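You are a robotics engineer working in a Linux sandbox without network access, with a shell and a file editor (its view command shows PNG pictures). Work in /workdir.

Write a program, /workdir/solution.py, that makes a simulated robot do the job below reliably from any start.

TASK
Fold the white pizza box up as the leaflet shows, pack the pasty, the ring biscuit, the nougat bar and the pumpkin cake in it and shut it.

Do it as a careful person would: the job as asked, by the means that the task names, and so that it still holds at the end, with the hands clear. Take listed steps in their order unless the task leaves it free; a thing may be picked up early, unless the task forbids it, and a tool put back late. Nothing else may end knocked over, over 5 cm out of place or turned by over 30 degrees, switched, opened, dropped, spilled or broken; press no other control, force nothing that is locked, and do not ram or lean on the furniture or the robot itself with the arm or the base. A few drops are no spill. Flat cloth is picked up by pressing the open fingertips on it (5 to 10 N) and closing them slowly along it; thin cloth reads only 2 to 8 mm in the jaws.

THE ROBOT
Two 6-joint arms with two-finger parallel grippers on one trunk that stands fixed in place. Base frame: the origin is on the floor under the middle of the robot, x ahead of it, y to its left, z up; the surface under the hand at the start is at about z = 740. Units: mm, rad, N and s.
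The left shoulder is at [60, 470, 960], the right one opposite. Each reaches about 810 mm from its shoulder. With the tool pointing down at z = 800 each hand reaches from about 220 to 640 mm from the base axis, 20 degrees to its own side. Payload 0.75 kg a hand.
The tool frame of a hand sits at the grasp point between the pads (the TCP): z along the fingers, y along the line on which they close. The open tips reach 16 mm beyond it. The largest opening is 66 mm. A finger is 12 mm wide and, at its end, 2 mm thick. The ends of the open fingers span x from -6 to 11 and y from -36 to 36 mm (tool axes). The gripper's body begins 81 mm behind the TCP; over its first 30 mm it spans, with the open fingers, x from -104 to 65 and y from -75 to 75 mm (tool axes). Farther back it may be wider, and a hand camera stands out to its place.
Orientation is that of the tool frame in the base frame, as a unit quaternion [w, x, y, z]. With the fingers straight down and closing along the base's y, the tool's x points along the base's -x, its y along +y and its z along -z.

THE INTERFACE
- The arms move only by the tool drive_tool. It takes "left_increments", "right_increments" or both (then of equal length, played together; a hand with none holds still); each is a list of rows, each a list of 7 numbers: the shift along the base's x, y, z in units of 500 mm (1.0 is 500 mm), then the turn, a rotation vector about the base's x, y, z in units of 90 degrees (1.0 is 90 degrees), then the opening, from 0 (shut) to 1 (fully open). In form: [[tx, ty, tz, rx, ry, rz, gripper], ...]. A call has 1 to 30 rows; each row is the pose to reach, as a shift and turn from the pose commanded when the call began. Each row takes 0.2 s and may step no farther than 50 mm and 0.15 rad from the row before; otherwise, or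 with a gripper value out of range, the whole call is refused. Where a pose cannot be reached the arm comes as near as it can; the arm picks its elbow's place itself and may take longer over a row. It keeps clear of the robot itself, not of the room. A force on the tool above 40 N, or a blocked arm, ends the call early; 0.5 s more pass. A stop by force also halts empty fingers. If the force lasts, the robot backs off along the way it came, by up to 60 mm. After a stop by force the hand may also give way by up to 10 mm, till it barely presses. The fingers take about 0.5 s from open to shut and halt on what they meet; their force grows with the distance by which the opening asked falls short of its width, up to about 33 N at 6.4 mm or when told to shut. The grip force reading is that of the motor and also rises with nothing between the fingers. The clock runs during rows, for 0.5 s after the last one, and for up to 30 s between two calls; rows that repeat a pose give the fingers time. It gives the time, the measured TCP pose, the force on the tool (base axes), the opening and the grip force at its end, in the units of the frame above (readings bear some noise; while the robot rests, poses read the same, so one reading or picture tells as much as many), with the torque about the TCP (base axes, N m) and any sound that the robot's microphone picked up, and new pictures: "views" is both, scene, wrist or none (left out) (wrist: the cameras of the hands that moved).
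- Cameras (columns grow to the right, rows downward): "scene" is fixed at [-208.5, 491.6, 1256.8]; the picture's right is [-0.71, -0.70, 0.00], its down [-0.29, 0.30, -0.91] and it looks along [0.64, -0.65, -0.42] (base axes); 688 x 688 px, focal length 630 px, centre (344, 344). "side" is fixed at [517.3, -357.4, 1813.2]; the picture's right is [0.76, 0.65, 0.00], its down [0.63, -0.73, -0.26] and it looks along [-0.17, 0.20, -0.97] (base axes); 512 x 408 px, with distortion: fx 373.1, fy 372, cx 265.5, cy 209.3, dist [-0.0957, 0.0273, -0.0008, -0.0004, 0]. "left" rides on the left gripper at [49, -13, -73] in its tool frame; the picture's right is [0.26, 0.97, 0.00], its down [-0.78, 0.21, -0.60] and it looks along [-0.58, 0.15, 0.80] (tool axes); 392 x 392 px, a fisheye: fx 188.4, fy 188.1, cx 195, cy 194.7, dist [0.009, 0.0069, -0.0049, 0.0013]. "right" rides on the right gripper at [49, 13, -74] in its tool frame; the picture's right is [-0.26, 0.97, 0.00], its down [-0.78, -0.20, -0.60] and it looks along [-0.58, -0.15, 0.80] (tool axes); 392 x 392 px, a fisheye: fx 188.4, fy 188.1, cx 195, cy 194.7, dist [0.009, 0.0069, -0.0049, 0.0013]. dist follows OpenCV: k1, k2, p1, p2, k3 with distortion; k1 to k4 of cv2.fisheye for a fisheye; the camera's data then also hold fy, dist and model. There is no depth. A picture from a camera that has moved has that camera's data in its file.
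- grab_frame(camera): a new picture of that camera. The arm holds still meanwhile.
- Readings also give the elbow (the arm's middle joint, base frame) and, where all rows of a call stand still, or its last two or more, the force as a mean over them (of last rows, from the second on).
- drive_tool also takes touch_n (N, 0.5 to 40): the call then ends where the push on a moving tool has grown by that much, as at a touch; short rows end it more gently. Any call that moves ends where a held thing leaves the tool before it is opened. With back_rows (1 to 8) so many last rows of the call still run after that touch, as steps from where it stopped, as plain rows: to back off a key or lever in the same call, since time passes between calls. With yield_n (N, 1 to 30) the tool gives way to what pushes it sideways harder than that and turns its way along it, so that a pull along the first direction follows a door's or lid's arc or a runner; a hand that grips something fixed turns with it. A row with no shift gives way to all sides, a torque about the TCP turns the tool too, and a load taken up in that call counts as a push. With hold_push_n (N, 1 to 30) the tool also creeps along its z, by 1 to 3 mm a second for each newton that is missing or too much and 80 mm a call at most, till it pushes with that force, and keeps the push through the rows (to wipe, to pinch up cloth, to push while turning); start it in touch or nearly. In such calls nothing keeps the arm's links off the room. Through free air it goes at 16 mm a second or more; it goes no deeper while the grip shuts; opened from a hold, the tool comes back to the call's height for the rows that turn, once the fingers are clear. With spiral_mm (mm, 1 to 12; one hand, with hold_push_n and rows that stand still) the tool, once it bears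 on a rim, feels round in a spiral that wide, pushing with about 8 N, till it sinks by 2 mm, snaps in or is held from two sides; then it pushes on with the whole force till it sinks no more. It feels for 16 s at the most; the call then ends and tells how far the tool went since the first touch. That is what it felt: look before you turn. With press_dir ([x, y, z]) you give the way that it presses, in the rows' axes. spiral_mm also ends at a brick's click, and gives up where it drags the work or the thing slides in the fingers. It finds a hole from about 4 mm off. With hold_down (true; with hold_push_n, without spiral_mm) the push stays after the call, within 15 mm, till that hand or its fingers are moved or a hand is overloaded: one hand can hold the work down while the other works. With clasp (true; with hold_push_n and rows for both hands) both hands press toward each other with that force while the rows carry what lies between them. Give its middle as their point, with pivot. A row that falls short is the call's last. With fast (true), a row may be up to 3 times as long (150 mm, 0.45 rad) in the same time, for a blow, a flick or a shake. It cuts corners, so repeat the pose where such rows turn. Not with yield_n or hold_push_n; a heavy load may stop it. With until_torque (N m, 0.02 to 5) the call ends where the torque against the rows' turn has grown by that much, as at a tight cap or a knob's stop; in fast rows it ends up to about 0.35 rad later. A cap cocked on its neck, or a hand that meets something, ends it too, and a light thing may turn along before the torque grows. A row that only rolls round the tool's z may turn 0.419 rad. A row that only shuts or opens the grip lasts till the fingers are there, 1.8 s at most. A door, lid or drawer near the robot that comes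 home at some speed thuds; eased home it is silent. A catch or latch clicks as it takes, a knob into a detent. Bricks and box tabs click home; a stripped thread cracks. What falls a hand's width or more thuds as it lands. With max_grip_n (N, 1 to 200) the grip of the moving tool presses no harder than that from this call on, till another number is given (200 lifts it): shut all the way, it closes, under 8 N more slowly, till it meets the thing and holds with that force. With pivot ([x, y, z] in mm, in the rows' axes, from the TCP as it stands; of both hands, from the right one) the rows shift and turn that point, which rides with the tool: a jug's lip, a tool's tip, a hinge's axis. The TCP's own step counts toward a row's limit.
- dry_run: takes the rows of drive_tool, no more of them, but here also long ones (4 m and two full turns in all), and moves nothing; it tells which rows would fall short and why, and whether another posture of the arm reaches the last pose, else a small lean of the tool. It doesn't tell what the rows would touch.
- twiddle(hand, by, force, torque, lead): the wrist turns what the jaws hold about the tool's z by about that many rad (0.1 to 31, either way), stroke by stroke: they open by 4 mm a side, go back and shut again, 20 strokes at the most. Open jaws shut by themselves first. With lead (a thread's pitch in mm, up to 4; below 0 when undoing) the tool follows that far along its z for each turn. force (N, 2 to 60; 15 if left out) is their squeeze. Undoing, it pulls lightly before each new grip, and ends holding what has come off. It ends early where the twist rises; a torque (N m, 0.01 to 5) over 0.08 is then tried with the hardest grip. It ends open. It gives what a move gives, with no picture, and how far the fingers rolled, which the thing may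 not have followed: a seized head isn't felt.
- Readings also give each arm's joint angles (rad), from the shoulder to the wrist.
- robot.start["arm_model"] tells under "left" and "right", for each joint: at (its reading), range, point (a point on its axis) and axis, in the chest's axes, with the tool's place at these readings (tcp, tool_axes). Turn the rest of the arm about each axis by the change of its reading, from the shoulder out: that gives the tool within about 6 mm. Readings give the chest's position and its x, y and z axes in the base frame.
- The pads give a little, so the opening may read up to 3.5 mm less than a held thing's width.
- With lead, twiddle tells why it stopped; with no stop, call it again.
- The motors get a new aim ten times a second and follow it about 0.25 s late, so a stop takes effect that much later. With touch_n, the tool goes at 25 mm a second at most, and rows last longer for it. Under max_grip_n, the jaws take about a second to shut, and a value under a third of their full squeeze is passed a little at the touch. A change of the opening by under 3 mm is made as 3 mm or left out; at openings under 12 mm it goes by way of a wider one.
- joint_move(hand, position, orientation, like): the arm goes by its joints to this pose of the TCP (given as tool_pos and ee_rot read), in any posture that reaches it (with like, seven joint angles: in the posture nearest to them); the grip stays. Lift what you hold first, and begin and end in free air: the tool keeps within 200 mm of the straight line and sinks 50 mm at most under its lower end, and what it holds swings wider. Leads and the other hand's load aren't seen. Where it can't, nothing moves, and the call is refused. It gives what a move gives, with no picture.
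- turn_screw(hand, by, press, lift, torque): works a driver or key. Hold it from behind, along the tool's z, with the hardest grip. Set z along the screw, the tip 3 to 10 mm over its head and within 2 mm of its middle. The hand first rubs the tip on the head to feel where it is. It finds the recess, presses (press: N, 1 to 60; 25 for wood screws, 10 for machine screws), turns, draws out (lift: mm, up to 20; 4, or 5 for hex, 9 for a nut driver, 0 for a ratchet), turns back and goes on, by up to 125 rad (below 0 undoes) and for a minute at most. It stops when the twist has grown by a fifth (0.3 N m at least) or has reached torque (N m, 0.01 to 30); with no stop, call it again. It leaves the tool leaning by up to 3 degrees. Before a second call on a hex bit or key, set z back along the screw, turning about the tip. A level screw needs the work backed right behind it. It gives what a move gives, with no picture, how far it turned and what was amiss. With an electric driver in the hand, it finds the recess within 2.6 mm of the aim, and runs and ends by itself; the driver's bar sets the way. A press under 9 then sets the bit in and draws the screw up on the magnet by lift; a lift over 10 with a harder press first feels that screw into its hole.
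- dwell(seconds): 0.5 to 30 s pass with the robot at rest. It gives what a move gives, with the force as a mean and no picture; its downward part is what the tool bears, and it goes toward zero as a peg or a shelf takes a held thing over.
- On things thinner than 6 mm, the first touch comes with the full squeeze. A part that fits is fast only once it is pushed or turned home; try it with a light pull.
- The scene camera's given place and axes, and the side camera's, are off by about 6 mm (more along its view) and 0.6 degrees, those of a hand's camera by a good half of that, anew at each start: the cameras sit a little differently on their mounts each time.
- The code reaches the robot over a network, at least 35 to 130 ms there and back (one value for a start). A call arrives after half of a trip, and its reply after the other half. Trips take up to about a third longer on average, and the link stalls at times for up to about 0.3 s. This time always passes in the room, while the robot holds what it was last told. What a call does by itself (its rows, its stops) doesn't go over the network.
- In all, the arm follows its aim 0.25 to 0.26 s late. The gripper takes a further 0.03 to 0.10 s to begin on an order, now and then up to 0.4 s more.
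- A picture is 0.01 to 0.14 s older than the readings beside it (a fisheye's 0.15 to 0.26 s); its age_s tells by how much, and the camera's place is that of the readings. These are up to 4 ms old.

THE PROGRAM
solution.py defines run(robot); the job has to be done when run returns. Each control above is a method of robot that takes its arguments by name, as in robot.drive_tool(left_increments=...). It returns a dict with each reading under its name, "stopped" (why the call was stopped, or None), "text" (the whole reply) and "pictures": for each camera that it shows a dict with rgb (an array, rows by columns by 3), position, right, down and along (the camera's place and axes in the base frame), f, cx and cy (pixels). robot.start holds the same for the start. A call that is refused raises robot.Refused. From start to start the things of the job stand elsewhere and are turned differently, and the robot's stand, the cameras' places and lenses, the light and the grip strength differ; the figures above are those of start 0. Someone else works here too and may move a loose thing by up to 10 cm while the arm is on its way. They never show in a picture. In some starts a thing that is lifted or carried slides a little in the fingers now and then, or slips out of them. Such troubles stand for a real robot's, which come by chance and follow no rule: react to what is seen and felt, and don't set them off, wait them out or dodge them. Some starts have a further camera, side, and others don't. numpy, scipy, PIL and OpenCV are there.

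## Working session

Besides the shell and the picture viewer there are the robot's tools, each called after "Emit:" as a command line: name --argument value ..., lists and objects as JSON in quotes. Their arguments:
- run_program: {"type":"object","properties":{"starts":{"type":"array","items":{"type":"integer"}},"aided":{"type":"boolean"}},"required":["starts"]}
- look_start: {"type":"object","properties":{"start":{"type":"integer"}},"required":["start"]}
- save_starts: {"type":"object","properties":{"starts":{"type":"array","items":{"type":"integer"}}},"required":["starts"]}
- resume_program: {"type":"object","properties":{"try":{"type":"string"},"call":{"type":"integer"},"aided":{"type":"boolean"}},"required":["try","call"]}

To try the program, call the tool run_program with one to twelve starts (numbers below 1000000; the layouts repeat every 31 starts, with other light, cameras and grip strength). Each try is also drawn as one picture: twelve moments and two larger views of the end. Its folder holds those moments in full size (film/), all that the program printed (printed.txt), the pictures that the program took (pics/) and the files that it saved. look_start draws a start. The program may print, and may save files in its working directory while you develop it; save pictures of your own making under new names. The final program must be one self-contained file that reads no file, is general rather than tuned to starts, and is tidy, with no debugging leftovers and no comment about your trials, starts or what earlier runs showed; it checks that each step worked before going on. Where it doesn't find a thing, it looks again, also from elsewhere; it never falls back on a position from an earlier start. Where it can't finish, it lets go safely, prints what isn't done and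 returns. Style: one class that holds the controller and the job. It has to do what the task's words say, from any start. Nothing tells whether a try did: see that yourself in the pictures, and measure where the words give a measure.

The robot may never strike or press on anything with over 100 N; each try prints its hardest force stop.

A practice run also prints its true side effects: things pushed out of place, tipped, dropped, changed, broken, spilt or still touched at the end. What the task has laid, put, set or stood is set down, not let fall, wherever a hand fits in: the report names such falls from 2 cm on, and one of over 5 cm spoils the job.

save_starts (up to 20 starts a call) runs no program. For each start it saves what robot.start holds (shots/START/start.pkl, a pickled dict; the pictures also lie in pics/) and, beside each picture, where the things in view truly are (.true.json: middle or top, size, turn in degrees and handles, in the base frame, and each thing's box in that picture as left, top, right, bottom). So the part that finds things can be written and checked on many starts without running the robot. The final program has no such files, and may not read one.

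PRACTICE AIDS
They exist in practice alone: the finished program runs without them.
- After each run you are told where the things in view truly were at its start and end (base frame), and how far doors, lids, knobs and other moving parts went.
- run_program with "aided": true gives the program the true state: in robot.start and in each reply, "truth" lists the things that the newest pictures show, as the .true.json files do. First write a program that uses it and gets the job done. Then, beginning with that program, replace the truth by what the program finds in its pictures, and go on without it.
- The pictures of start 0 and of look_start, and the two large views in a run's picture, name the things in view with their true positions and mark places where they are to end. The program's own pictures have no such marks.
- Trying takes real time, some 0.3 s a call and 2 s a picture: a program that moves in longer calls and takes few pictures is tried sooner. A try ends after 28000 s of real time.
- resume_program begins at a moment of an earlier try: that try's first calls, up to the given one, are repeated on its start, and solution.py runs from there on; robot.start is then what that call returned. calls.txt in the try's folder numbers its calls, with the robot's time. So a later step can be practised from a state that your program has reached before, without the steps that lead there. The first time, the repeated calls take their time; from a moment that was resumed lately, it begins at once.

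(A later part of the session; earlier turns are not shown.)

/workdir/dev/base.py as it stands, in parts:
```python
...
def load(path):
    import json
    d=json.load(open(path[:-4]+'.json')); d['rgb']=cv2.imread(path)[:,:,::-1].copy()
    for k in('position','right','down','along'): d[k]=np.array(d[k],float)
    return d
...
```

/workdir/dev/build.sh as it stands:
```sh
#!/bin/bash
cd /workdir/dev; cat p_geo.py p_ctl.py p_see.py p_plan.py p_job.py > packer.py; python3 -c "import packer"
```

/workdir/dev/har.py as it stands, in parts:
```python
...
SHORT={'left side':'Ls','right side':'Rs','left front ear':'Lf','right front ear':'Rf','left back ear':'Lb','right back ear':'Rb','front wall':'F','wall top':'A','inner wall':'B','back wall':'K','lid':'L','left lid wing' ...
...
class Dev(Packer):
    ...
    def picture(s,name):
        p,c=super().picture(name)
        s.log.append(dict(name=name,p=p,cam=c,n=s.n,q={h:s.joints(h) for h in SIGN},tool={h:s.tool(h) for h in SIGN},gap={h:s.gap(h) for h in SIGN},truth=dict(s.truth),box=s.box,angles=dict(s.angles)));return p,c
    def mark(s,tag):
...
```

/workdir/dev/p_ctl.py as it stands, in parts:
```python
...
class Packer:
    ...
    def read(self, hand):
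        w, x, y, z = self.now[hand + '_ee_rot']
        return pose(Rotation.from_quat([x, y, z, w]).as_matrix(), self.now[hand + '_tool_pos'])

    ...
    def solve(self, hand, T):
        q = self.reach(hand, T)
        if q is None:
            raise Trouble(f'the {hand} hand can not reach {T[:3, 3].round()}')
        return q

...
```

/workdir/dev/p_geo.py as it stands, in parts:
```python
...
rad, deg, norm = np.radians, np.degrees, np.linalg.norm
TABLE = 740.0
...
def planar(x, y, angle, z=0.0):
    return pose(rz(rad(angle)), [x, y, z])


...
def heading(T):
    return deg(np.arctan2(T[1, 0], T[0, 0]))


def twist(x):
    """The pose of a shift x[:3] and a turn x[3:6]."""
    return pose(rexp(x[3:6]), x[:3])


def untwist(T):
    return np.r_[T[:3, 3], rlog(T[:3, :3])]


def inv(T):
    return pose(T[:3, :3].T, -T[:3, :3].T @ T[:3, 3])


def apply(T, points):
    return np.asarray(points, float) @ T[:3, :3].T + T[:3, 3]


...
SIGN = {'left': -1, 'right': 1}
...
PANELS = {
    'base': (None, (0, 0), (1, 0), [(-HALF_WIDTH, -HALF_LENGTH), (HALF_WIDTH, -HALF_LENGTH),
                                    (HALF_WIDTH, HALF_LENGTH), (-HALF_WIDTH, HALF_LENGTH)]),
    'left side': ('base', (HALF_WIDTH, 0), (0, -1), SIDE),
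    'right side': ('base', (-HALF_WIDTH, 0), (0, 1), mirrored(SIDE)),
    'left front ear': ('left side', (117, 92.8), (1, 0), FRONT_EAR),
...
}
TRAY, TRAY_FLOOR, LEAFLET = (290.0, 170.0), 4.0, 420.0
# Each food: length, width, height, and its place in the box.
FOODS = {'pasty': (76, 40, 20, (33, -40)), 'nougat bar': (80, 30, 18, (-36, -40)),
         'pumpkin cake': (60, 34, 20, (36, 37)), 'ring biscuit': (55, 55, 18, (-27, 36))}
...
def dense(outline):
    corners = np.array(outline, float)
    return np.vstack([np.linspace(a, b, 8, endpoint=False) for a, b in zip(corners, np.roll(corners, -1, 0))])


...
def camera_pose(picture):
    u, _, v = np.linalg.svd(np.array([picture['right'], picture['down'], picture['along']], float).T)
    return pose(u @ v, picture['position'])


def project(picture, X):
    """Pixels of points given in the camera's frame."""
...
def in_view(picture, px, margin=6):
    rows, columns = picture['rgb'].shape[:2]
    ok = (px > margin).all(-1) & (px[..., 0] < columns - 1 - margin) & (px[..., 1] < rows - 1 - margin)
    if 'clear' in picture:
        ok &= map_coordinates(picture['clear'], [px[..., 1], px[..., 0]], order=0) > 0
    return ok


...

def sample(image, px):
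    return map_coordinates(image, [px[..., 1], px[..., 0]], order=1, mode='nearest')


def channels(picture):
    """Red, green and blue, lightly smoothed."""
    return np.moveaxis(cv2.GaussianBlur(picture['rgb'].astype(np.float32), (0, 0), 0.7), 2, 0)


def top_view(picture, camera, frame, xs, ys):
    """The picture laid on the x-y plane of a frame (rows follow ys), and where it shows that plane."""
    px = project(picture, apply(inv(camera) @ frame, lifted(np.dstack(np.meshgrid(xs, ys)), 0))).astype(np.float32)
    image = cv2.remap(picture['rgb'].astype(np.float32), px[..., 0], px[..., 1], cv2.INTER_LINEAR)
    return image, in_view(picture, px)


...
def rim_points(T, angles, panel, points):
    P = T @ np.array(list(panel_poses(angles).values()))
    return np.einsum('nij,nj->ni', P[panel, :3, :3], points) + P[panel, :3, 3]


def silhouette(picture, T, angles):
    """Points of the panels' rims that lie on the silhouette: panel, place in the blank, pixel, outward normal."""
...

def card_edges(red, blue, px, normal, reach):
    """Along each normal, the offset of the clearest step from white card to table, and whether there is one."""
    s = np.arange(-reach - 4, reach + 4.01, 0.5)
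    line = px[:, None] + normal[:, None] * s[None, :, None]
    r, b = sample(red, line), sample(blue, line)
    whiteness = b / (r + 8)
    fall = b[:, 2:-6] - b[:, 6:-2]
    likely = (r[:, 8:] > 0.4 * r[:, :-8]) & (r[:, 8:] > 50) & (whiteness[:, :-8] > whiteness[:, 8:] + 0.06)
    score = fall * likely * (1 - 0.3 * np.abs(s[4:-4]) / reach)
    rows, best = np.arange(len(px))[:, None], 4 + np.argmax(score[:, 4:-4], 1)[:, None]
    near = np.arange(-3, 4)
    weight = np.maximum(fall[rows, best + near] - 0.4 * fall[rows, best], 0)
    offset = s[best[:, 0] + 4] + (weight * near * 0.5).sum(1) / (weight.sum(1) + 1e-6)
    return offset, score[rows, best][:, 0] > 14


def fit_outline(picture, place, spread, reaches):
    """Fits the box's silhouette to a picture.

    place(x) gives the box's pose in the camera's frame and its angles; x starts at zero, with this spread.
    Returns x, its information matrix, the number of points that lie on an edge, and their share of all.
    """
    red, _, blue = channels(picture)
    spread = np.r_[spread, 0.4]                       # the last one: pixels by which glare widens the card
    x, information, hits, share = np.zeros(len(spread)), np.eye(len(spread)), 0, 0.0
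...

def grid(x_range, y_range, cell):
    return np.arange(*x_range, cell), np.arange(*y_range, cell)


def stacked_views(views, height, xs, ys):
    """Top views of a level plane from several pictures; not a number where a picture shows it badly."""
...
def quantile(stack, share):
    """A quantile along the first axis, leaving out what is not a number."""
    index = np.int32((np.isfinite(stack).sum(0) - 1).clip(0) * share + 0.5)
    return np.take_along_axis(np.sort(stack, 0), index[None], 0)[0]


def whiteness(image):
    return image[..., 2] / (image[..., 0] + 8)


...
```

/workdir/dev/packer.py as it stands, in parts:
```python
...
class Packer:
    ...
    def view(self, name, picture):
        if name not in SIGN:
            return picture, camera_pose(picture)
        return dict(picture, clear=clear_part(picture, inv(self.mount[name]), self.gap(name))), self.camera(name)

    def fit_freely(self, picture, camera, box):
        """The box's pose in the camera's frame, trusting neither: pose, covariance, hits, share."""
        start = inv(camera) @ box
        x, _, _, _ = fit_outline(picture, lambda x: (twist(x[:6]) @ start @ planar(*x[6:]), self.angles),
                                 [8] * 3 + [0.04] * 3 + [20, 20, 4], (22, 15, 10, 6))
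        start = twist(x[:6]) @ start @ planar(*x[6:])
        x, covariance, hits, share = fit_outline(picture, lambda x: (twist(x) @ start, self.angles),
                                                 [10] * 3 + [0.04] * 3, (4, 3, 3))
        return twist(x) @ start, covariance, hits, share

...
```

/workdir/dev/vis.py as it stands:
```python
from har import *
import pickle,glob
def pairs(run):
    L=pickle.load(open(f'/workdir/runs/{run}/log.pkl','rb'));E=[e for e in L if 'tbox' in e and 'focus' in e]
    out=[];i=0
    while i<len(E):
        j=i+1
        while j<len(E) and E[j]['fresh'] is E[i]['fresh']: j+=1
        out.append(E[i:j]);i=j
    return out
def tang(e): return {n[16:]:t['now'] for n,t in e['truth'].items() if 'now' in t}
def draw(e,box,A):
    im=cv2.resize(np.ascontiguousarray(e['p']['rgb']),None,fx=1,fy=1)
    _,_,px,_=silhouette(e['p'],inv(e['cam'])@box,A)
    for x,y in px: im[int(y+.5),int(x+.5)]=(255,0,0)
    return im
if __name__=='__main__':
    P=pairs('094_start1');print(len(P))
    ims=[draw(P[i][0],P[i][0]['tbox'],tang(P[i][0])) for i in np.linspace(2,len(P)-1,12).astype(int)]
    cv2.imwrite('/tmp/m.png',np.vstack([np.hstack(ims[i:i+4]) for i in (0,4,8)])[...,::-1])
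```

```bash
cd /workdir/dev; cp -r /workdir/dev /tmp/dev_ctx12_backup; python3 - <<'EOF'
s=open('p_geo.py').read()
a=s.index('def fit_outline(');b=s.index('def grid(')
s=s[:a]+'''def fit_outline(pictures, place, spread, reaches):
    """Fits the box's silhouette to pictures.

    place(x) gives the box's pose in each camera's frame, and its angles; x starts at zero, with this spread.
    Returns x, its covariance, the number of points that lie on an edge, and their share of all.
    """
    spread = np.r_[spread, 0.4]                       # the last one: pixels by which glare widens the card
    x, information, hits, share = np.zeros(len(spread)), np.eye(len(spread)), 0, 0.0
    for reach in reaches:
        poses, angles = place(x[:-1] * spread[:-1])
        edges, tried = [], 0
        for picture, T in zip(pictures, poses):
            panel, points, px, normal = silhouette(picture, T, angles)
            offset, found = card_edges(picture, px, normal, reach)
            target, tried = px + normal * offset[:, None], tried + len(px)
            found &= in_view(picture, target)
            edges.append((picture, panel[found], points[found], target[found], normal[found]))
        if tried < 20:
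            break

        def misses(y):
            poses, angles = place(y[:-1] * spread[:-1])
            return y[-1] * spread[-1] + np.concatenate([
                ((project(picture, rim_points(T, angles, panel, points)) - target) * normal).sum(1)
                for T, (picture, panel, points, target, normal) in zip(poses, edges)])

        miss = misses(x)
        J = np.array([misses(x + 0.02 * e) - miss for e in np.eye(len(x))]).T / 0.02
        step = np.zeros(len(x))
        for scale in np.maximum(reach * np.array([0.6, 0.4, 0.25, 0.17, 0.17, 0.17]), 0.5):
            weight = 1 / (1 + ((miss + J @ step) / scale) ** 2) / (0.6 + scale) ** 2
            information = J.T @ (J * weight[:, None])
            step = np.linalg.solve(information + np.eye(len(x)), -J.T @ (miss * weight) - x)
        x = x + step
        hits = int((np.abs(miss + J @ step) < 1).sum())
        share = hits / tried
    covariance = np.linalg.inv(information + np.diag([1e-6] * (len(x) - 1) + [1])) * np.outer(spread, spread)
    return x[:-1] * spread[:-1], covariance[:-1, :-1], hits, share


def agreement(views, box, angles):
    """How well the box's silhouette lies on edges: points that do count for it, the others against it."""
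    total = 0
    for picture, camera in views:
        _, _, px, normal = silhouette(picture, inv(camera) @ box, angles)
        offset, found = card_edges(picture, px, normal, 4)
        total += (found * np.maximum(1 - (offset / 3.5) ** 2, 0) - 0.5).sum()
    return total


def refit_box(views, box, angles, doubt, loose, reaches):
    """The box's place and angles as pictures show them, and the share of its silhouette that lies on edges."""
    def place(x):
        moved, slips = box @ planar(*x[:3]), x[3 + len(angles):].reshape(-1, 6)
        return ([twist(slip) @ inv(camera) @ moved for (_, camera), slip in zip(views, slips)],
                {name: angle + change for (name, angle), change in zip(angles.items(), x[3:])})

    spread = [loose, loose, loose / 3] + [doubt[name] for name in angles] + ([0.5] * 3 + [0.002] * 3) * len(views)
    x, _, _, share = fit_outline([picture for picture, _ in views], place, spread, reaches)
    return box @ planar(*x[:3]), place(x)[1], share


def track_box(views, box, angles, doubt):
    """Like refit_box, but tries the whole range of each crease whose angle is in much doubt."""
    box, _, _ = refit_box(views, box, angles, doubt, 10, (16, 10, 6, 4))
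    angles = dict(angles)
    for name in [name for name in angles if doubt[name] > 9]:
        angles[name] = max(range(-36 if 'ear' in name else 0, 112, 4), key=lambda angle: agreement(
            views, box, {**angles, name: angle}) - 1.5 * min(((angle - angles[name]) / doubt[name]) ** 2, 6))
    return refit_box(views, box, angles, {name: min(doubt[name], 6) for name in angles}, 3, (5, 4, 3))


'''+s[b:]
s=s.replace('''def card_edges(red, blue, px, normal, reach):''','''def card_edges(picture, px, normal, reach):''')
s=s.replace('''    r, b = sample(red, line), sample(blue, line)''','''    r, b = sample(picture['smooth'][..., 0], line), sample(picture['smooth'][..., 2], line)''')
a=s.index('def channels(');b=s.index('def top_view(')
s=s[:a]+s[b:]
open('p_geo.py','w').write(s)
s=open('p_ctl.py').read()
s=s.replace('''        if name not in SIGN:
            return picture, camera_pose(picture)''','''        picture = dict(picture, smooth=cv2.GaussianBlur(np.float32(picture['rgb']), (0, 0), 0.7))
        if name not in SIGN:
            return picture, camera_pose(picture)''')
s=s.replace('''fit_outline(picture, lambda x: (twist(x[:6]) @ start @ planar(*x[6:]), self.angles),''','''fit_outline([picture], lambda x: ([twist(x[:6]) @ start @ planar(*x[6:])], self.angles),''')
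s=s.replace('''fit_outline(picture, lambda x: (twist(x) @ start, self.angles),''','''fit_outline([picture], lambda x: ([twist(x) @ start], self.angles),''')
open('p_ctl.py','w').write(s)
s=open('har.py').read()
s=s.replace("s.log.append(dict(name=name,p=p,","s.log.append(dict(name=name,p={k:v for k,v in p.items() if k!='smooth'},")
open('har.py','w').write(s)
EOF
./build.sh
cat > t20.py <<'EOF'
import sys,os
os.environ['OMP_NUM_THREADS']=os.environ['OPENBLAS_NUM_THREADS']='1'
from vis import *
cv2.setNumThreads(1)
def sm(e): return dict(e['p'],smooth=cv2.GaussianBlur(np.float32(e['p']['rgb']),(0,0),0.7)),e['cam']
def one(run,verbose=False,nv=2):
    res=[];est={}
    for i,P in enumerate(pairs(run)):
        e=P[0];views=[sm(x) for x in P[:nv]]
        doubt={k:e['doubt'].get(k,3) for k in e['angles']}
        A={k:(v if doubt[k]!=3 else est.get(k,v)) for k,v in e['angles'].items()}
        t=time.time();box,est,share=track_box(views,e['box'],A,doubt);t=time.time()-t
        T=tang(e);d=inv(e['tbox'])@box
        r=dict(run=run,i=i,d=[*d[:2,3],heading(d)],share=share,est=est,T=T,doubt=doubt,fresh=e['fresh'],t=t,prior=A);res.append(r)
        if verbose: show(r)
    return res
def show(r):
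    print(r['run'],r['i'],np.round(r['d'],1),f"{r['share']:.2f}",' '.join(f"{SHORT[k]}{'*'*(r['doubt'][k]>9)}{r['T'].get(k,0):.0f}>{v:.0f}" for k,v in r['est'].items() if r['doubt'][k]>9 or abs(v-r['T'].get(k,0))>5))
if __name__=='__main__':
    if len(sys.argv)==2: one(sys.argv[1],True)
    else:
        from multiprocessing import Pool
        R=sum(Pool(2).map(one,sys.argv[1:]),[]);pickle.dump(R,open('/tmp/R.pkl','wb'))
EOF
time python3 t20.py 094_start1
```

```text
094_start1 0 [-0.5  0.5  0. ] 1.00 
094_start1 1 [-0.4  0.2  0. ] 1.00 Ls*9>10
094_start1 2 [-0.3  0.4 -0.1] 0.98 Ls*32>33
094_start1 3 [-0.9  0.9 -0.1] 1.00 Ls*55>54
094_start1 4 [-1.   0.3 -0.1] 0.96 Ls*81>79
094_start1 5 [-0.6 -0.4  0.1] 0.97 
094_start1 6 [0.  0.3 0.1] 0.92 
094_start1 7 [0.1 0.4 0.1] 0.92 Rs*2>3
094_start1 8 [ 0.2 -0.2  0.2] 0.91 Rs*25>25
094_start1 9 [ 0.3 -0.3  0.1] 0.91 Rs*49>49
094_start1 10 [-0.  -0.9  0.1] 0.89 Rs*82>80
094_start1 11 [-0.4  0.6 -0. ] 0.99 
094_start1 12 [-0.3  0.1  0. ] 0.96 Lf*85>84
094_start1 13 [-0.5  0.5 -0.1] 0.96 Lb*84>84
094_start1 14 [-1.3 -0.9  0. ] 0.92 Rf*88>87
094_start1 15 [ 0.1 -0.3  0. ] 0.88 Rb*83>104
094_start1 16 [-0.1 -0.4  0.1] 0.91 Rb83>104
094_start1 17 [0.7 1.1 0.2] 0.88 Rb83>104 A*37>40
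094_start1 18 [0.5 0.5 0. ] 0.88 Rb83>104
094_start1 19 [-0.  -0.4 -0. ] 0.84 Rb83>104 A*67>67
094_start1 20 [-0.7 -0.7  0.2] 0.89 Rb83>104 A*86>85
094_start1 21 [0.  0.4 0.3] 0.93 Rb83>104
094_start1 22 [-0.3  0.6 -0.1] 0.94 Rb83>104
094_start1 23 [0.2 0.5 0.2] 0.96 Rb83>104
094_start1 24 [-0.4 -1.9  0.3] 0.71 Rb83>103 F*24>18
094_start1 25 [-0.5 -1.5 -0. ] 0.86 Rb83>103 B1>7 F*37>30
094_start1 26 [-0.6 -1.   0.1] 0.92 Rb83>102 B1>7
094_start1 27 [ -0.7 -11.6   0.2] 0.60 Rb83>102 B1>8
094_start1 28 [0.  0.7 0. ] 0.92 Rb82>103
094_start1 29 [-1.1 -1.7 -0. ] 0.92 Lb*100>86 Rb82>103
094_start1 30 [-1.3  0.1  0.2] 0.97 Lb100>86 Rb*91>84 F90>84
094_start1 31 [-1.  -0.9  0.1] 0.97 Lb99>87 Rb91>84 F90>84
094_start1 32 [ 1.  -0.7 -0.2] 0.97 Lb99>87 Rb91>84 F90>84 Lw*8>7
094_start1 33 [ 0.4 -0.5 -0.1] 0.96 Lb99>87 Rb91>84 A87>79 F90>84 Lw*36>37
094_start1 34 [ 0.1 -0.1 -0.1] 0.96 Lb99>87 Rs89>83 Rb91>84 A87>76 Lw*69>68
094_start1 35 [ 0.8 -0.6 -0.1] 0.95 Lb99>87 Rs89>83 Rb91>84 A87>74 Lw*95>93
094_start1 36 [-0.8 -1.2  0.1] 0.93 Lb99>87 Rb91>84 A87>72
094_start1 37 [-1.2 -0.   0.2] 0.92 Lb99>87 Rf90>84 Rb91>84 A87>71
094_start1 38 [-1.4 -0.2  0.2] 0.93 Lf90>84 Lb99>87 Rf90>83 Rb91>84 A87>70 B92>87 Rw*34>36
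094_start1 39 [-1.6  0.2  0.3] 0.91 Lf90>83 Lb99>87 Rf90>82 Rb91>84 A87>69 B92>87 Rw*59>60
094_start1 40 [-1.8  0.   0.3] 0.90 Lf90>83 Lb99>87 Rf90>82 Rb91>85 A87>68 B92>87 Rw*96>94
094_start1 41 [ 0.7 -0.4 -0.1] 0.96 Lf90>83 Lb99>87 Rf90>82 Rb91>85 A87>68 B92>87
094_start1 42 [ 0.8 -0.2 -0.2] 0.96 Lf90>82 Lb99>87 Rf90>82 Rb91>85 A87>68 B92>87 P*31>31
094_start1 43 [-0.1  0.4  0.1] 0.95 Lf90>82 Lb99>87 Rf90>81 Rb91>85 A87>68 B92>86 P*58>59
094_start1 44 [0.4 0.5 0.1] 0.94 Lf90>81 Lb99>87 Rf90>81 Rb91>85 A87>68 B92>86 P*98>99
094_start1 45 [-0.5 -0.8  0.2] 0.92 Lf90>79 Lb99>86 Rf90>80 Rb91>84 A87>61 B92>85
094_start1 46 [-2.7 -0.9 -0.4] 0.82 Lf90>81 Lb99>86 Rf90>81 Rb91>84 A87>61 B92>86 Lw95>89 K*27>18 L*-2>13
094_start1 47 [-2.2  1.3 -0.3] 0.82 Lf90>83 Lb99>86 Rf90>83 Rb91>84 A87>62 B92>86 Lw95>89 Rw90>95 K27>18 L-2>14
094_start1 48 [-2.3  1.7 -0.2] 0.80 Lf90>84 Lb99>86 Rf90>84 Rb91>84 A88>63 B91>86 Lw95>89 Rw90>95 P98>103 K27>18 L-2>15
094_start1 49 [-2.4  3.4 -0.1] 0.82 Lb99>86 Rb91>84 A88>63 B91>86 Rw90>96 K27>19 L-2>16
094_start1 50 [-2.7  4.   0. ] 0.81 Lb99>86 Rb91>84 A90>64 Rw90>95 K27>18 L-2>15
real	0m14.220s
user	0m14.110s
sys	0m0.064s
```

```bash
cd /workdir/dev; python3 - <<'EOF'
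s=open('t20.py').read()
s=s.replace("""        t=time.time();box,est,share=track_box(views,e['box'],A,doubt);t=time.time()-t
""","""        t=time.time();box,new,share=track_box(views,e['box'],A,doubt);t=time.time()-t
        est={k:(new[k] if doubt[k]>3 else A[k]) for k in A}
""").replace("prior=A)","prior=A,moved=untwist(inv(e['box'])@e['tbox'])[[0,1,5]]*[1,1,57.3])")
open('t20.py','w').write(s)
EOF
time python3 t20.py $(cd ../runs; ls -d 093_* 094_*)
cat > t21.py <<'EOF'
from t20 import *
R=pickle.load(open('/tmp/R.pkl','rb'))
D=np.array([r['d'] for r in R]);print(len(R),'box abs err pct',np.percentile(np.abs(D),[50,90,98],axis=0).round(2).tolist(),'t',np.mean([r['t'] for r in R]))
for k,v in SHORT.items():
    E=np.array([(r['T'][k],r['est'][k]-r['T'][k]) for r in R if r['doubt'].get(k,0)>3 and 'white pizza box '+k in r['fresh']])
    if len(E): print(v,len(E),'err pct',np.percentile(E[:,1],[0,10,50,90,100]).round(1),[f'{a:.0f}:{b:+.0f}' for a,b in E if abs(b)>5][:14])
for r in R:
    if max(np.abs(r['d'])*[1,1,3])>3.2: print(r['run'],r['i'],np.round(r['d'],1),'moved',r['moved'],f"{r['share']:.2f}",[SHORT[k] for k in r['est'] if r['doubt'][k]>3],'K' in [SHORT[k] for k in r['est']])
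print('share',np.percentile([r['share'] for r in R],[0,1,5,20,50]))
print('moved',np.percentile(np.abs([r['moved'] for r in R]),[50,90,98,100],axis=0))
EOF
python3 t21.py
```

```text
654 box abs err pct [[0.4, 0.53, 0.09], [1.2, 1.57, 0.25], [2.21, 30.52, 0.39]] t 0.2710132591585865
Ls 70 err pct [-2.9 -2.6 -0.9  1.4 57.3] ['48:+56', '46:+57']
Rs 76 err pct [-2.4 -1.9 -0.9  1.1  1.8] []
Lf 14 err pct [-2.3 -1.7 -0.6  0.3  1.3] []
Rf 14 err pct [-4.5 -2.5 -0.9  0.7  0.9] []
Lb 22 err pct [-20.5 -19.3  -1.9   4.1  13.6] ['100:-8', '101:-17', '99:-11', '100:-20', '100:-12', '89:-13', '100:-12', '86:+14', '101:-20', '100:-20']
Rb 22 err pct [-9.7 -8.4  1.1 14.7 22.4] ['82:+13', '89:-9', '83:+5', '78:+11', '90:-10', '81:+22', '83:-7', '82:+16', '83:+13', '83:+9', '81:+11', '83:+6', '80:+15', '84:-8']
F 23 err pct [-9.5 -9.1 -5.5  0.3  7.8] ['23:-6', '36:-8', '45:-6', '38:-6', '23:-6', '39:-6', '39:-9', '5:+8', '28:-9', '37:-10', '24:-5', '37:-6', '34:-9', '45:-5']
A 112 err pct [-3.5 -0.8 15.1 24.2 26.8] ['2:+11', '4:+8', '5:+11', '5:+13', '5:+14', '5:+15', '6:+19', '6:+18', '6:+21', '6:+21', '6:+10', '6:+22', '4:+15', '6:+23']
K 8 err pct [-23.  -14.    1.   24.1  49.6] ['27:+8', '26:-23', '26:+13', '28:-5', '28:-10', '26:+50']
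Lw 31 err pct [-5.5 -2.5 -0.8  4.  50.8] ['9:+7', '9:-5', '22:+5', '53:+51']
Rw 26 err pct [-5.4 -3.1  0.3  2.6 30.7] ['73:+31', '96:-5', '96:-5']
P 22 err pct [-8.9 -1.5  1.1  2.5  6.1] ['98:-8', '97:+6', '97:-9']
093_start1 44 [ -0.2 -20.5  -0.1] moved [-0.  -0.2  0.1] 0.73 [] False
093_start1 45 [ -3.6 -35.   -0.2] moved [0.  0.4 0.6] 0.73 ['K', 'L'] True
093_start1 46 [ -3.6 -34.7  -0.2] moved [0. 0. 0.] 0.73 [] True
093_start1 47 [ -3.6 -34.5  -0.1] moved [2.2 0.6 0.2] 0.74 [] True
093_start1 48 [ -2.2 -31.3   0.1] moved [-10.9  -1.4   1.3] 0.82 [] True
093_start1 49 [ -3. -35.   0.] moved [ 1.   0.3 -0.2] 0.71 [] True
093_start11 47 [0.3 5.9 0.1] moved [-0.  -0.2 -0.1] 0.35 ['K', 'L'] True
093_start11 48 [ -3.5 -31.5   0.2] moved [0. 0. 0.] 0.68 [] True
093_start11 49 [  1.8 -36.2   0. ] moved [-0.6  1.1  0. ] 0.57 [] True
093_start11 50 [  1.1 -30.6  -0. ] moved [0. 0. 0.] 0.66 [] True
093_start11 51 [ -1.  -36.4  -0. ] moved [-0.8  2.5 -0.9] 0.62 [] True
093_start11 52 [ -1.9 -32.1  -0.1] moved [0. 0. 0.] 0.69 [] True
093_start17 31 [ 0.7 -6.7 -0.3] moved [-0.1  1.9  0.4] 0.88 [] False
093_start17 49 [ -4.6 -35.1  -0.2] moved [ 0.  -1.4  0.4] 0.70 ['K', 'L'] True
093_start17 50 [ -4.5 -35.2  -0.2] moved [0. 0. 0.] 0.72 [] True
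093_start17 52 [ -1.9 -31.8   0.1] moved [-1.3  0.6 -0.2] 0.79 [] True
093_start17 53 [ -0.8 -31.3   0.1] moved [-4.8  1.4 -2.5] 0.78 [] True
093_start17 54 [  0.  -29.9   0.1] moved [-13.1  53.1   2.8] 0.50 [] True
093_start30 33 [0.2 4.9 0.4] moved [-0.6 -3.2 -0.1] 0.43 [] False
093_start30 34 [0.4 4.9 0.2] moved [-1.  -0.3 -0.3] 0.35 [] False
093_start5 24 [ 0.9  5.1 -0.1] moved [-1.4 -4.1  0.2] 0.77 ['F'] False
093_start5 29 [0.8 4.7 0.1] moved [ 1.  -0.4 -0.6] 0.42 [] False
093_start5 30 [1.4 4.7 0.1] moved [ 0.  -1.4 -0.5] 0.42 [] False
094_start1 27 [ -0.8 -12.1   0.1] moved [-1.2  2.3 -0.3] 0.71 [] False
094_start1 46 [-0.6 -3.7 -0. ] moved [1.  1.4 0.5] 0.75 ['K', 'L'] True
094_start1 49 [-0.8  5.   0.1] moved [-4.1  0.3  0.7] 0.84 [] True
094_start30 51 [ 2.5 -3.9  0.2] moved [ 0.4 -0.2  0. ] 0.67 ['K', 'L'] True
094_start7 47 [-0.1  5.3 -0.1] moved [-0.1  0.8  0.2] 0.77 ['K', 'L'] True
094_start7 48 [ 0.4  5.5 -0. ] moved [0. 0. 0.] 0.87 [] True
094_start7 49 [ 0.   5.9 -0.1] moved [ 0.6 -1.1  0. ] 0.80 [] True
094_start7 50 [ 0.2  4.9 -0.1] moved [-8.8 -5.1  5. ] 0.86 [] True
094_start7 51 [ 0.5  4.5 -0.1] moved [0. 0. 0.] 0.83 [] True
094_start7 52 [-0.   5.6 -0.1] moved [0.9 0.7 0.1] 0.80 [] True
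094_start8 61 [0.5 4.1 0. ] moved [-0.4  0.3  0.1] 0.65 [] True
share [0.3 0.5 0.7 0.8 0.9]
moved [[ 0.9  0.8  0.1]
 [ 3.   2.9  0.5]
 [ 8.   7.4  1.3]
 [18.1 53.1  5. ]]
real	1m31.816s
user	2m57.250s
sys	0m0.775s
```

```bash
cd /workdir/dev; cat > t22.py <<'EOF'
from t20 import *
R=pickle.load(open('/tmp/R.pkl','rb'))
def pic(run,i):
    r=[r for r in R if r['run']==run and r['i']==i][0];P=pairs(run)[i];out=[]
    for e in P[:2]:
        im=cv2.resize(np.ascontiguousarray(e['p']['rgb']),None,fx=1,fy=1)
        for box,A,c in((e['tbox'],tang(e),(255,0,0)),(e['tbox']@planar(*r['d']),r['est'],(0,0,255))):
            for x,y in silhouette(e['p'],inv(e['cam'])@box,A)[2]: im[int(y+.5),int(x+.5)]=c
        cv2.putText(im,f'{run} {i}',(4,14),0,.45,(255,255,0));out.append(im)
    return np.vstack(out)
if __name__=='__main__':
    a=sys.argv[1:];cv2.imwrite('/tmp/m.png',np.hstack([pic(a[i],int(a[i+1])) for i in range(0,len(a),2)])[...,::-1])
EOF
python3 - <<'EOF'
import pickle
R=pickle.load(open('/tmp/R.pkl','rb'))
for r in R:
    for k in r['est']:
        if r['doubt'][k]>3 and abs(r['est'][k]-r['T'].get(k,0))>28: print(r['run'],r['i'],k,r['T'].get(k),r['prior'][k],r['est'][k],r['doubt'][k])
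EOF
python3 t22.py 093_start1 44 093_start1 45 094_start1 27 094_start7 48
```

```text
093_start11 40 right lid wing 73.2 76.10426511041561 103.88655199443538 15
093_start8 4 left side 47.6 41.8 103.54451573002466 18
094_start8 4 left side 46.5 42.9 103.77000006421605 18
094_start8 45 left lid wing 52.8 31.6 103.56277890216256 18
094_start8 58 back wall 26.5 26 76.10856140263279 15
```

View /tmp/m.png

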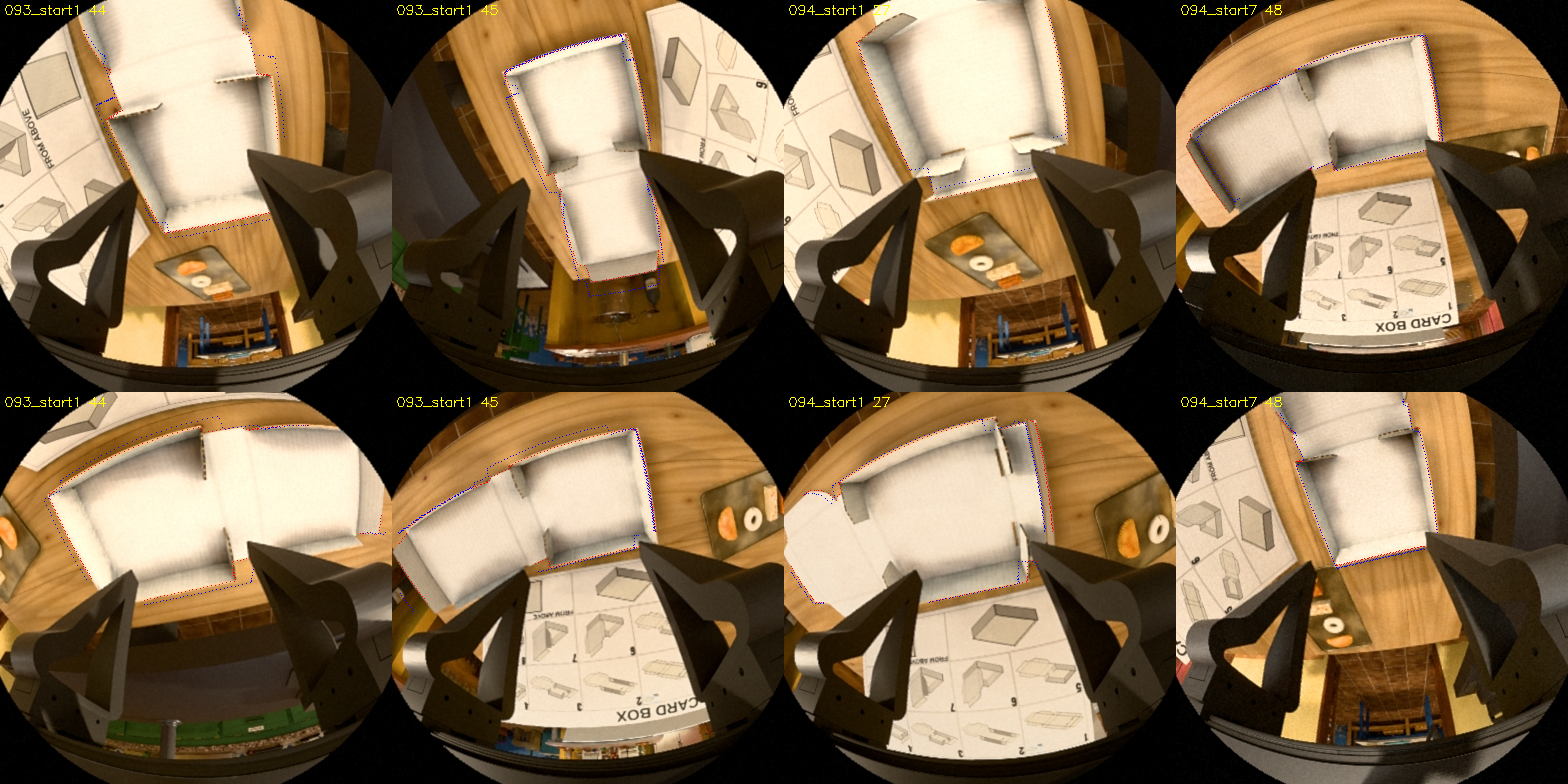

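```bash
cd /workdir/dev; python3 - <<'EOF'
s=open('p_geo.py').read()
old=s[s.index("    for name in [name for name in angles if doubt[name] > 9]:"):s.index("    return refit_box(views, box, angles, {name: min")]
s=s.replace(old,'''    for name in [name for name in angles if doubt[name] > 9]:
        tries = angles[name] + np.arange(-2 * doubt[name], 1.6 * doubt[name], 4)
        angles[name] = max(tries[(tries > -40 * ('ear' in name) - 4) & (tries < 105)], key=lambda angle: agreement(
            views, box, {**angles, name: angle}) - 3 * ((angle - angles[name]) / doubt[name]) ** 2)
''')
s=s.replace('''def sample(image, px):''','''def blank_out(picture, T, outline):
    """Takes a polygon, given in the frame T (as the camera sees it), out of a picture's clear part."""
    points = apply(T, dense(outline))
    px = project(picture, points[points[:, 2] > 0])
    if len(px) > 2:
        cv2.fillPoly(picture['clear'], [np.int32(px)], 0)


def sample(image, px):''')
s=s.replace('''TRAY, TRAY_FLOOR, LEAFLET = (290.0, 170.0), 4.0, 420.0''','''TRAY, TRAY_FLOOR, LEAFLET = (290.0, 170.0), 4.0, 420.0
LEAFLET_FACE = [(-6, -215, 0), (-6, 215, 0), (130, 215, 270), (130, -215, 270)]''')
open('p_geo.py','w').write(s)
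s=open('t20.py').read()
s=s.replace("def sm(e): return dict(e['p'],smooth=cv2.GaussianBlur(np.float32(e['p']['rgb']),(0,0),0.7)),e['cam']",
"""def sm(e,leaf=None):
    p=dict(e['p'],smooth=cv2.GaussianBlur(np.float32(e['p']['rgb']),(0,0),0.7),clear=e['p']['clear'].copy())
    if leaf is not None: blank_out(p,inv(e['cam'])@leaf,LEAFLET_FACE)
    return p,e['cam']""")
s=s.replace("    res=[];est={}\n","    res=[];est={};S=pickle.load(open(f'/workdir/runs/{run}/states.pkl','rb'));leaf=S[min(S)]['leaflet'];lock=False\n")
s=s.replace("views=[sm(x) for x in P[:nv]]","views=[sm(x,leaf) for x in P[:nv]]")
s=s.replace("        t=time.time();box","""        if tang(e).get('inner wall',0)>80 and tang(e).get('front wall',0)>87:
            for k in PANELS:
                if k in('front wall','wall top','inner wall') or 'side' in k or 'front ear' in k: A[k]=90.;doubt[k]=.5
        if doubt.get('lid',0)>9: A['lid']=0;doubt['lid']=6
        t=time.time();box""")
open('t20.py','w').write(s)
EOF
./build.sh; time python3 t20.py $(cd ../runs; ls -d 093_* 094_*); python3 t21.py
python3 - <<'EOF'
import pickle,glob,numpy as np
for f in sorted(glob.glob('/workdir/runs/09[1-4]_*/log.pkl')):
    L=pickle.load(open(f,'rb'));prev={};out=[]
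    for e in L:
        for n in ('pasty','ring biscuit','nougat bar','pumpkin cake','baking sheet'):
            if n in e['truth']:
                c=np.array(e['truth'][n]['centre'])
                if n in prev and 8<np.linalg.norm(c-prev[n])<150 and 'tbox' in e: out.append((n[:4],e['n'],int(np.linalg.norm(c-prev[n]))))
                prev[n]=c
    print(f[14:-8],out[:7])
EOF
```

```text
654 box abs err pct [[0.42, 0.54, 0.1], [1.35, 1.37, 0.33], [2.15, 1.83, 0.52]] t 0.21103187292723116
Ls 70 err pct [-3.  -2.6 -1.   1.5  1.9] []
Rs 76 err pct [-2.4 -1.9 -0.8  1.   2.2] []
Lf 14 err pct [-4.4 -2.  -0.7  0.3  1.1] []
Rf 14 err pct [-7.9 -2.2 -0.8  1.4  2.2] ['89:-8']
Lb 22 err pct [-23.2 -16.8  -2.    3.2   6.5] ['100:-17', '101:-14', '99:-8', '100:-23', '84:+6', '100:-13', '100:-17', '101:-10', '100:-18']
Rb 22 err pct [-9.6 -7.9  1.4 11.4 13.6] ['82:+6', '78:+11', '81:+6', '82:+10', '83:+12', '91:-8', '83:+8', '83:+14', '93:-10', '80:+7', '92:-9', '84:+12', '92:-6']
F 23 err pct [-9.3 -8.1 -6.2 -0.1  1.3] ['23:-6', '36:-8', '45:-6', '38:-7', '23:-6', '39:-7', '24:-6', '39:-9', '28:-8', '37:-9', '24:-7', '37:-8', '34:-7', '45:-5']
A 112 err pct [-2.4 -0.6 15.1 24.3 27. ] ['2:+11', '4:+8', '5:+11', '5:+12', '5:+14', '5:+15', '6:+19', '6:+18', '6:+21', '6:+20', '6:+10', '6:+22', '4:+15', '6:+23']
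K 8 err pct [-17.3  -8.9  -2.6   0.5   2.3] ['26:-17', '28:-5']
Lw 31 err pct [-8.2 -5.5 -0.6  2.3  7. ] ['94:-5', '9:-8', '2:-6', '95:-5', '4:-5', '9:-6', '22:+7']
Rw 26 err pct [-5.1 -2.1  0.7  3.5  4.8] ['96:-5']
P 22 err pct [-8.1 -7.4 -0.5  1.6  2.5] ['98:-8', '98:-8', '97:-8']
093_start17 31 [ 0.9 -6.8 -0.2] moved [-0.1  1.9  0.4] 0.90 [] False
093_start17 54 [ -2.1 -75.4  -1.9] moved [-13.1  53.1   2.8] 0.08 [] True
094_start1 27 [ -0.8 -12.2   0.1] moved [-1.2  2.3 -0.3] 0.71 [] False
share [0.1 0.6 0.7 0.8 0.9]
moved [[ 0.9  0.8  0.1]
 [ 3.   2.9  0.5]
 [ 8.   7.4  1.3]
 [18.1 53.1  5. ]]
091_start1 []
091_start11 []
091_start13 []
091_start30 []
092_start1 []
092_start11 []
092_start17 []
092_start3 [('past', 681, 98), ('ring', 681, 103), ('noug', 681, 107), ('pump', 681, 110), ('baki', 681, 104), ('past', 730, 105), ('ring', 730, 105)]
092_start30 []
093_start1 [('past', 722, 125), ('ring', 722, 120), ('noug', 722, 111), ('pump', 722, 132)]
093_start11 [('past', 697, 112), ('ring', 697, 116), ('noug', 697, 124), ('pump', 697, 130), ('baki', 697, 119), ('past', 779, 124), ('ring', 779, 120)]
093_start17 [('past', 811, 55), ('ring', 811, 54), ('noug', 811, 64), ('pump', 811, 52)]
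093_start22 []
093_start30 []
093_start5 []
093_start8 []
094_start1 [('past', 749, 124), ('ring', 749, 120), ('noug', 749, 111), ('pump', 749, 130)]
094_start13 []
094_start22 []
094_start24 []
094_start30 [('past', 708, 45), ('ring', 708, 76), ('noug', 708, 102), ('pump', 708, 127), ('baki', 708, 83), ('past', 804, 123), ('ring', 804, 120)]
094_start5 [('past', 773, 132), ('ring', 773, 131), ('noug', 773, 136), ('pump', 773, 128), ('baki', 787, 51)]
094_start7 [('baki', 765, 107), ('past', 775, 123), ('ring', 775, 119), ('noug', 775, 115), ('pump', 775, 130)]
094_start8 []
real	1m10.735s
user	2m18.672s
sys	0m0.844s
```

```bash
cd /workdir/dev; cat > t23.py <<'EOF'
from vis import *
def trayviews(run):
    L=pickle.load(open(f'/workdir/runs/{run}/log.pkl','rb'))
    E=[e for e in L if e['name']=='left' and e['n']<80 and abs(e['tool']['left'][2,3]-960)<6 and abs(e['tool']['left'][2,2]+1)<.004 and e['tool']['left'][1,3]>100]
    return E[-3:],L
if __name__=='__main__':
    rows=[]
    for run in ['093_start1','093_start5','093_start8','093_start11','093_start17','093_start22','093_start30','094_start7','094_start13','094_start24']:
        E,L=trayviews(run);t=E[-1]['truth']['baking sheet'];F=planar(*t['centre'][:2],t['yaw'],758)
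        print(run,len(E),t['centre'],t['yaw'],t['size'] if 'size' in t else '')
        xs,ys=grid((-100,100),(-160,160),1.25)
        rows.append(np.hstack([np.uint8(top_view(e['p'],e['cam'],F,xs,ys)[0]) for e in E[:2]]))
    cv2.imwrite('/tmp/m.png',np.vstack([np.hstack(rows[:5]),np.hstack(rows[5:])])[...,::-1])
    print({k:v for k,v in E[-1]['truth']['pasty'].items()})
EOF
python3 t23.py
```

```text
093_start1 3 [470.0, 175.0, 744.0] -164.0 [170.0, 290.0, 8.0]
093_start5 3 [464.0, 80.0, 744.0] -98.0 [170.0, 290.0, 8.0]
093_start8 3 [350.0, 235.0, 744.0] -163.0 [170.0, 290.0, 8.0]
093_start11 3 [416.0, 96.0, 744.0] 43.0 [170.0, 290.0, 8.0]
093_start17 3 [465.0, 203.0, 744.0] -70.0 [170.0, 290.0, 8.0]
093_start22 3 [362.0, 178.0, 744.0] -72.0 [170.0, 290.0, 8.0]
093_start30 3 [436.0, 69.0, 744.0] 95.0 [170.0, 290.0, 8.0]
094_start7 3 [566.0, 92.0, 744.0] 5.0 [170.0, 290.0, 8.0]
094_start13 3 [600.0, 205.0, 744.0] 90.0 [170.0, 290.0, 8.0]
094_start24 3 [428.0, 204.0, 744.0] -78.0 [170.0, 290.0, 8.0]
{'name': 'pasty', 'centre': [524.0, 226.0, 754.0], 'size': [76.0, 40.0, 20.0], 'yaw': -74.0, 'tilt': 0, 'foot_top_z': [744.0, 764.0]}
```

View /tmp/m.png

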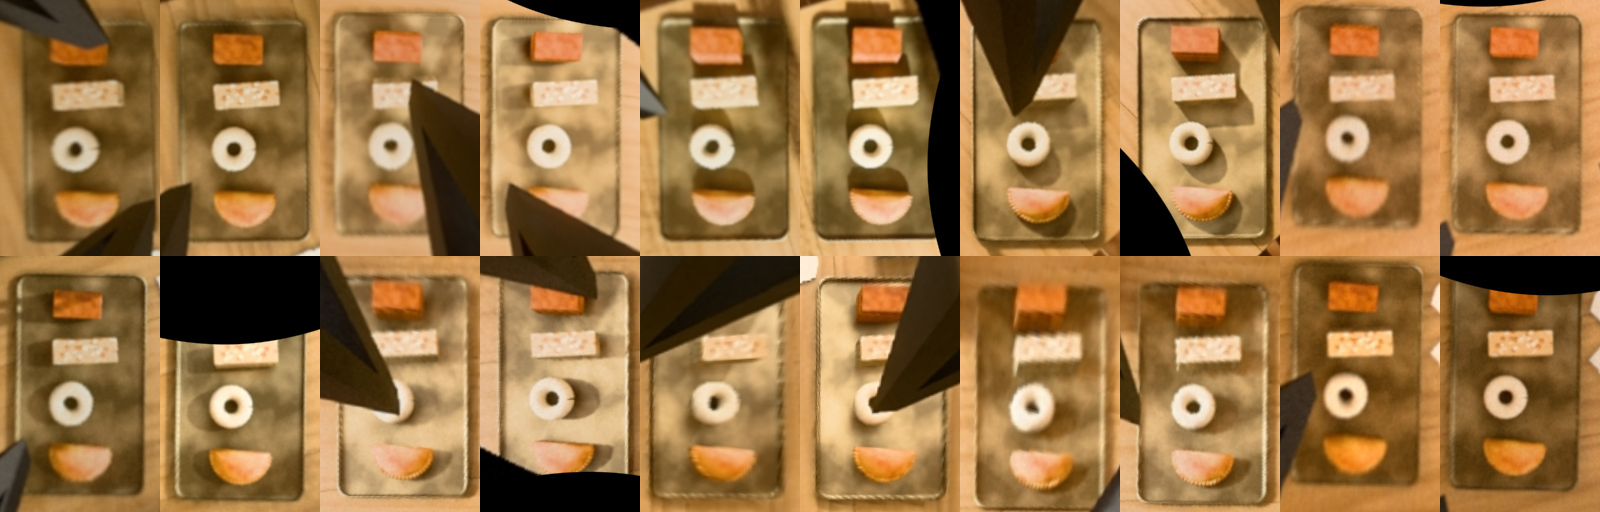

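```bash
cd /workdir/dev; cat >> p_geo.py <<'EOF'


def redness(image):
    return (image[..., 0] - image[..., 1]) / (image[..., 0] + image[..., 1] + 20)


def food_shape(name, x, y):
    """Whether points of a food's frame lie on it."""
    length, width = FOODS[name][:2]
    if name == 'ring biscuit':
        return np.abs(np.hypot(x, y) - length / 3) < length / 6
    if name == 'pasty':
        return (y > -width / 2) & (np.hypot(2 * x / length, y / width + 0.5) < 1)
    return (np.abs(x) < length / 2) & (np.abs(y) < width / 2)


def spot_food(name, image, xs, ys, angles):
    """How clearly a food's shape stands out from its surroundings in an image, and at which angle, at each place."""
    cell = xs[1] - xs[0]
    span = np.arange(-int(54 / cell), int(54 / cell) + 1) * cell
    seen, value = np.float32(np.isfinite(image)), np.float32(np.nan_to_num(image))
    scores = []
    for angle in angles:
        at = (span + 1j * span[:, None]) * np.exp(-1j * rad(angle))
        inside = np.uint8(food_shape(name, at.real, at.imag))
        around = cv2.dilate(inside, cv2.getStructuringElement(cv2.MORPH_ELLIPSE, (2 * int(8 / cell) + 1,) * 2)) - inside
        parts = []
        for mask in (inside, around):
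            share, total, squares = (cv2.filter2D(layer, -1, np.float32(mask / mask.sum()), borderType=cv2.BORDER_CONSTANT)
                                     for layer in (seen, value, value**2))
            mean = total / (share + 1e-3)
            parts.append((share, mean, squares / (share + 1e-3) - mean**2))
        share, mean, variance = np.moveaxis(parts, 1, 0)
        scores.append((mean[0] - mean[1]) / np.sqrt(np.abs(variance).sum(0) + 0.3) * np.clip(share.min(0) / 0.7, 0, 1))
    return np.max(scores, 0), np.array(angles)[np.argmax(scores, 0)]


def find_food(name, views, middle, reach, taken=()):
    """How clearly a food shows within reach of a place, away from the taken ones, and where."""
    length, width, height, _ = FOODS[name]
    turns = range(0, {'ring biscuit': 1, 'pasty': 360}.get(name, 180), 10)
    for cell in (3.0, 1.0):
        xs, ys = grid(*(middle[:2, None] + np.array([-1, 1]) * (reach + 56)), cell)
        colours = stacked_views(views, TABLE + TRAY_FLOOR + height / 2, xs, ys)
        tint = redness(colours) / 0.03 if name in ('pasty', 'pumpkin cake') else whiteness(colours) / 0.06
        score, angle = spot_food(name, quantile(tint, 0.5), xs, ys, turns)
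        points = np.dstack(np.meshgrid(xs, ys))
        score *= norm(points - middle[:2], axis=2) <= reach
        for other in taken:
            score *= norm(points - other[:2, 3], axis=2) > 28
        best = np.unravel_index(np.argmax(score), score.shape)
        middle, reach, turns = points[best], 5, angle[best] + np.arange(-8, 9, 2) * (length > width)
    return score[best], planar(*middle, angle[best], TABLE + TRAY_FLOOR)
EOF
./build.sh
cat > t24.py <<'EOF'
import os
os.environ['OMP_NUM_THREADS']=os.environ['OPENBLAS_NUM_THREADS']='1'
from vis import *
cv2.setNumThreads(1)
def groups(run):
    L=pickle.load(open(f'/workdir/runs/{run}/log.pkl','rb'))
    E=[e for e in L if e['name']=='left' and e['n']>100]
    hi=[e for e in E if abs(e['tool']['left'][2,3]-960)<8]
    return [hi[i:i+3] for i in range(0,len(hi),3)],[e for e in E if e['tool']['left'][2,3]<900]
def err(n,T,t):
    d=inv(planar(*t['centre'][:2],t['yaw']))@T;a=heading(d)
    return f"({d[0,3]:.0f},{d[1,3]:.0f},{(a+90)%180-90 if n!='ring biscuit' else 0:.0f}{'f' if abs(a)>90 and n=='pasty' else ''})"
def one(run):
    G,low=groups(run);out=[]
    for g in G:
        V=[(e['p'],e['cam']) for e in g];tr=g[-1]['truth'];mid=np.array(tr['baking sheet']['centre'],float);s=''
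        for n in FOODS:
            t0=time.time();sc,T=find_food(n,V,mid,230);t0=time.time()-t0
            sc2,_=find_food(n,V,mid,230,[planar(*tr[n]['centre'][:2],0)])
            s+=f" {n[:4]} {sc:.1f}/{sc2:.1f}{err(n,T,tr[n])}"
        out.append(run+s+f' {t0:.1f}s')
    s=''
    for e in low:
        tr=e['truth'];tcp=e['tool']['left'][:3,3]
        n=min(FOODS,key=lambda n:norm(tr[n]['centre'][:2]-tcp[:2]))
        if tr[n]['centre'][2]<760 and norm(tr[n]['centre'][:2]-e['box'][:2,3])>120:
            sc,T=find_food(n,[(e['p'],e['cam'])],np.array(tr[n]['centre'],float)+[4,-3,0],25);s+=f" {n[:4]} {sc:.1f}{err(n,T,tr[n])}"
    return '\n'.join(out+['   close'+s])
if __name__=='__main__':
    from multiprocessing import Pool
    for s in Pool(2).map(one,'093_start1 093_start11 093_start17 094_start1 094_start5 094_start7 094_start8 094_start30'.split()): print(s)
EOF
python3 t24.py
```

```text
093_start1 past 1.5/1.5(-20,-201,-0) noug 1.6/0.8(-1,0,-1) pump 1.4/1.1(-1,-2,0) ring 2.5/0.6(-1,1,0) 0.1s
   close pump 2.0(-3,-1,0) noug 1.2(3,0,-1) ring 1.7(-1,1,0) past 1.2(-7,-3,-0)
093_start11 past 1.3/1.2(10,7,-13) noug 2.1/1.1(-1,-4,0) pump 1.2/1.2(23,207,-11) ring 1.9/0.6(-1,-1,0) 0.1s
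   close past 1.2(9,9,-11) ring 1.6(-1,-2,0) noug 2.0(0,0,0) pump 1.9(3,1,-1)
093_start17 past 1.8/1.8(-19,-200,-0) noug 2.4/1.0(1,1,-1) pump 1.6/1.6(-153,258,-22) ring 2.8/0.6(2,0,0) 0.1s
   close pump 2.4(-1,1,0) noug 1.6(0,1,-1) ring 2.3(1,1,0) past 1.6(-5,8,16)
094_start1 past 1.5/1.5(-20,-201,-0) noug 1.6/0.8(-1,0,-1) pump 1.2/1.2(-139,-62,-18) ring 2.4/0.7(-2,2,0) 0.1s
   close pump 2.1(-3,-1,0) noug 1.3(-10,-1,-1) ring 1.7(-1,1,0) past 1.2(-7,-3,-0)
094_start5 past 1.7/1.7(-21,-199,-6) noug 1.8/1.2(2,1,1) pump 1.6/1.0(-4,1,0) ring 2.3/0.6(-0,1,0) 0.1s
   close pump 1.8(-2,1,0) noug 1.9(-2,-0,1) ring 2.0(0,0,0) past 1.3(-15,4,38)
094_start7 past 1.7/1.4(-8,8,11) noug 1.3/0.9(4,-5,0) pump 1.3/1.3(4,209,9) ring 1.7/0.7(4,-3,0) 0.1s
   close past 1.8(2,6,-1) ring 2.6(1,-1,0) noug 1.4(-0,-1,0) pump 2.0(0,0,1)
094_start8 past 1.2/1.2(-3,-29,-5f) noug 1.2/1.2(-10,150,2) pump 1.2/1.2(35,-116,-19) ring 2.6/0.7(1,2,0) 0.1s
   close pump 1.1(-2,-13,-5) noug 1.5(-1,0,-2) ring 1.8(1,2,0) past 1.2(-4,-21,-3)
094_start30 past 1.4/1.4(-16,-205,-3f) noug 1.8/1.0(-6,-3,0) pump 1.3/1.3(29,205,-21) ring 1.5/0.7(-5,-1,0) 0.1s
   close past 1.3(17,-6,-3) ring 1.7(-3,-1,0) noug 1.3(-4,1,0) pump 2.0(0,-1,1)
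```

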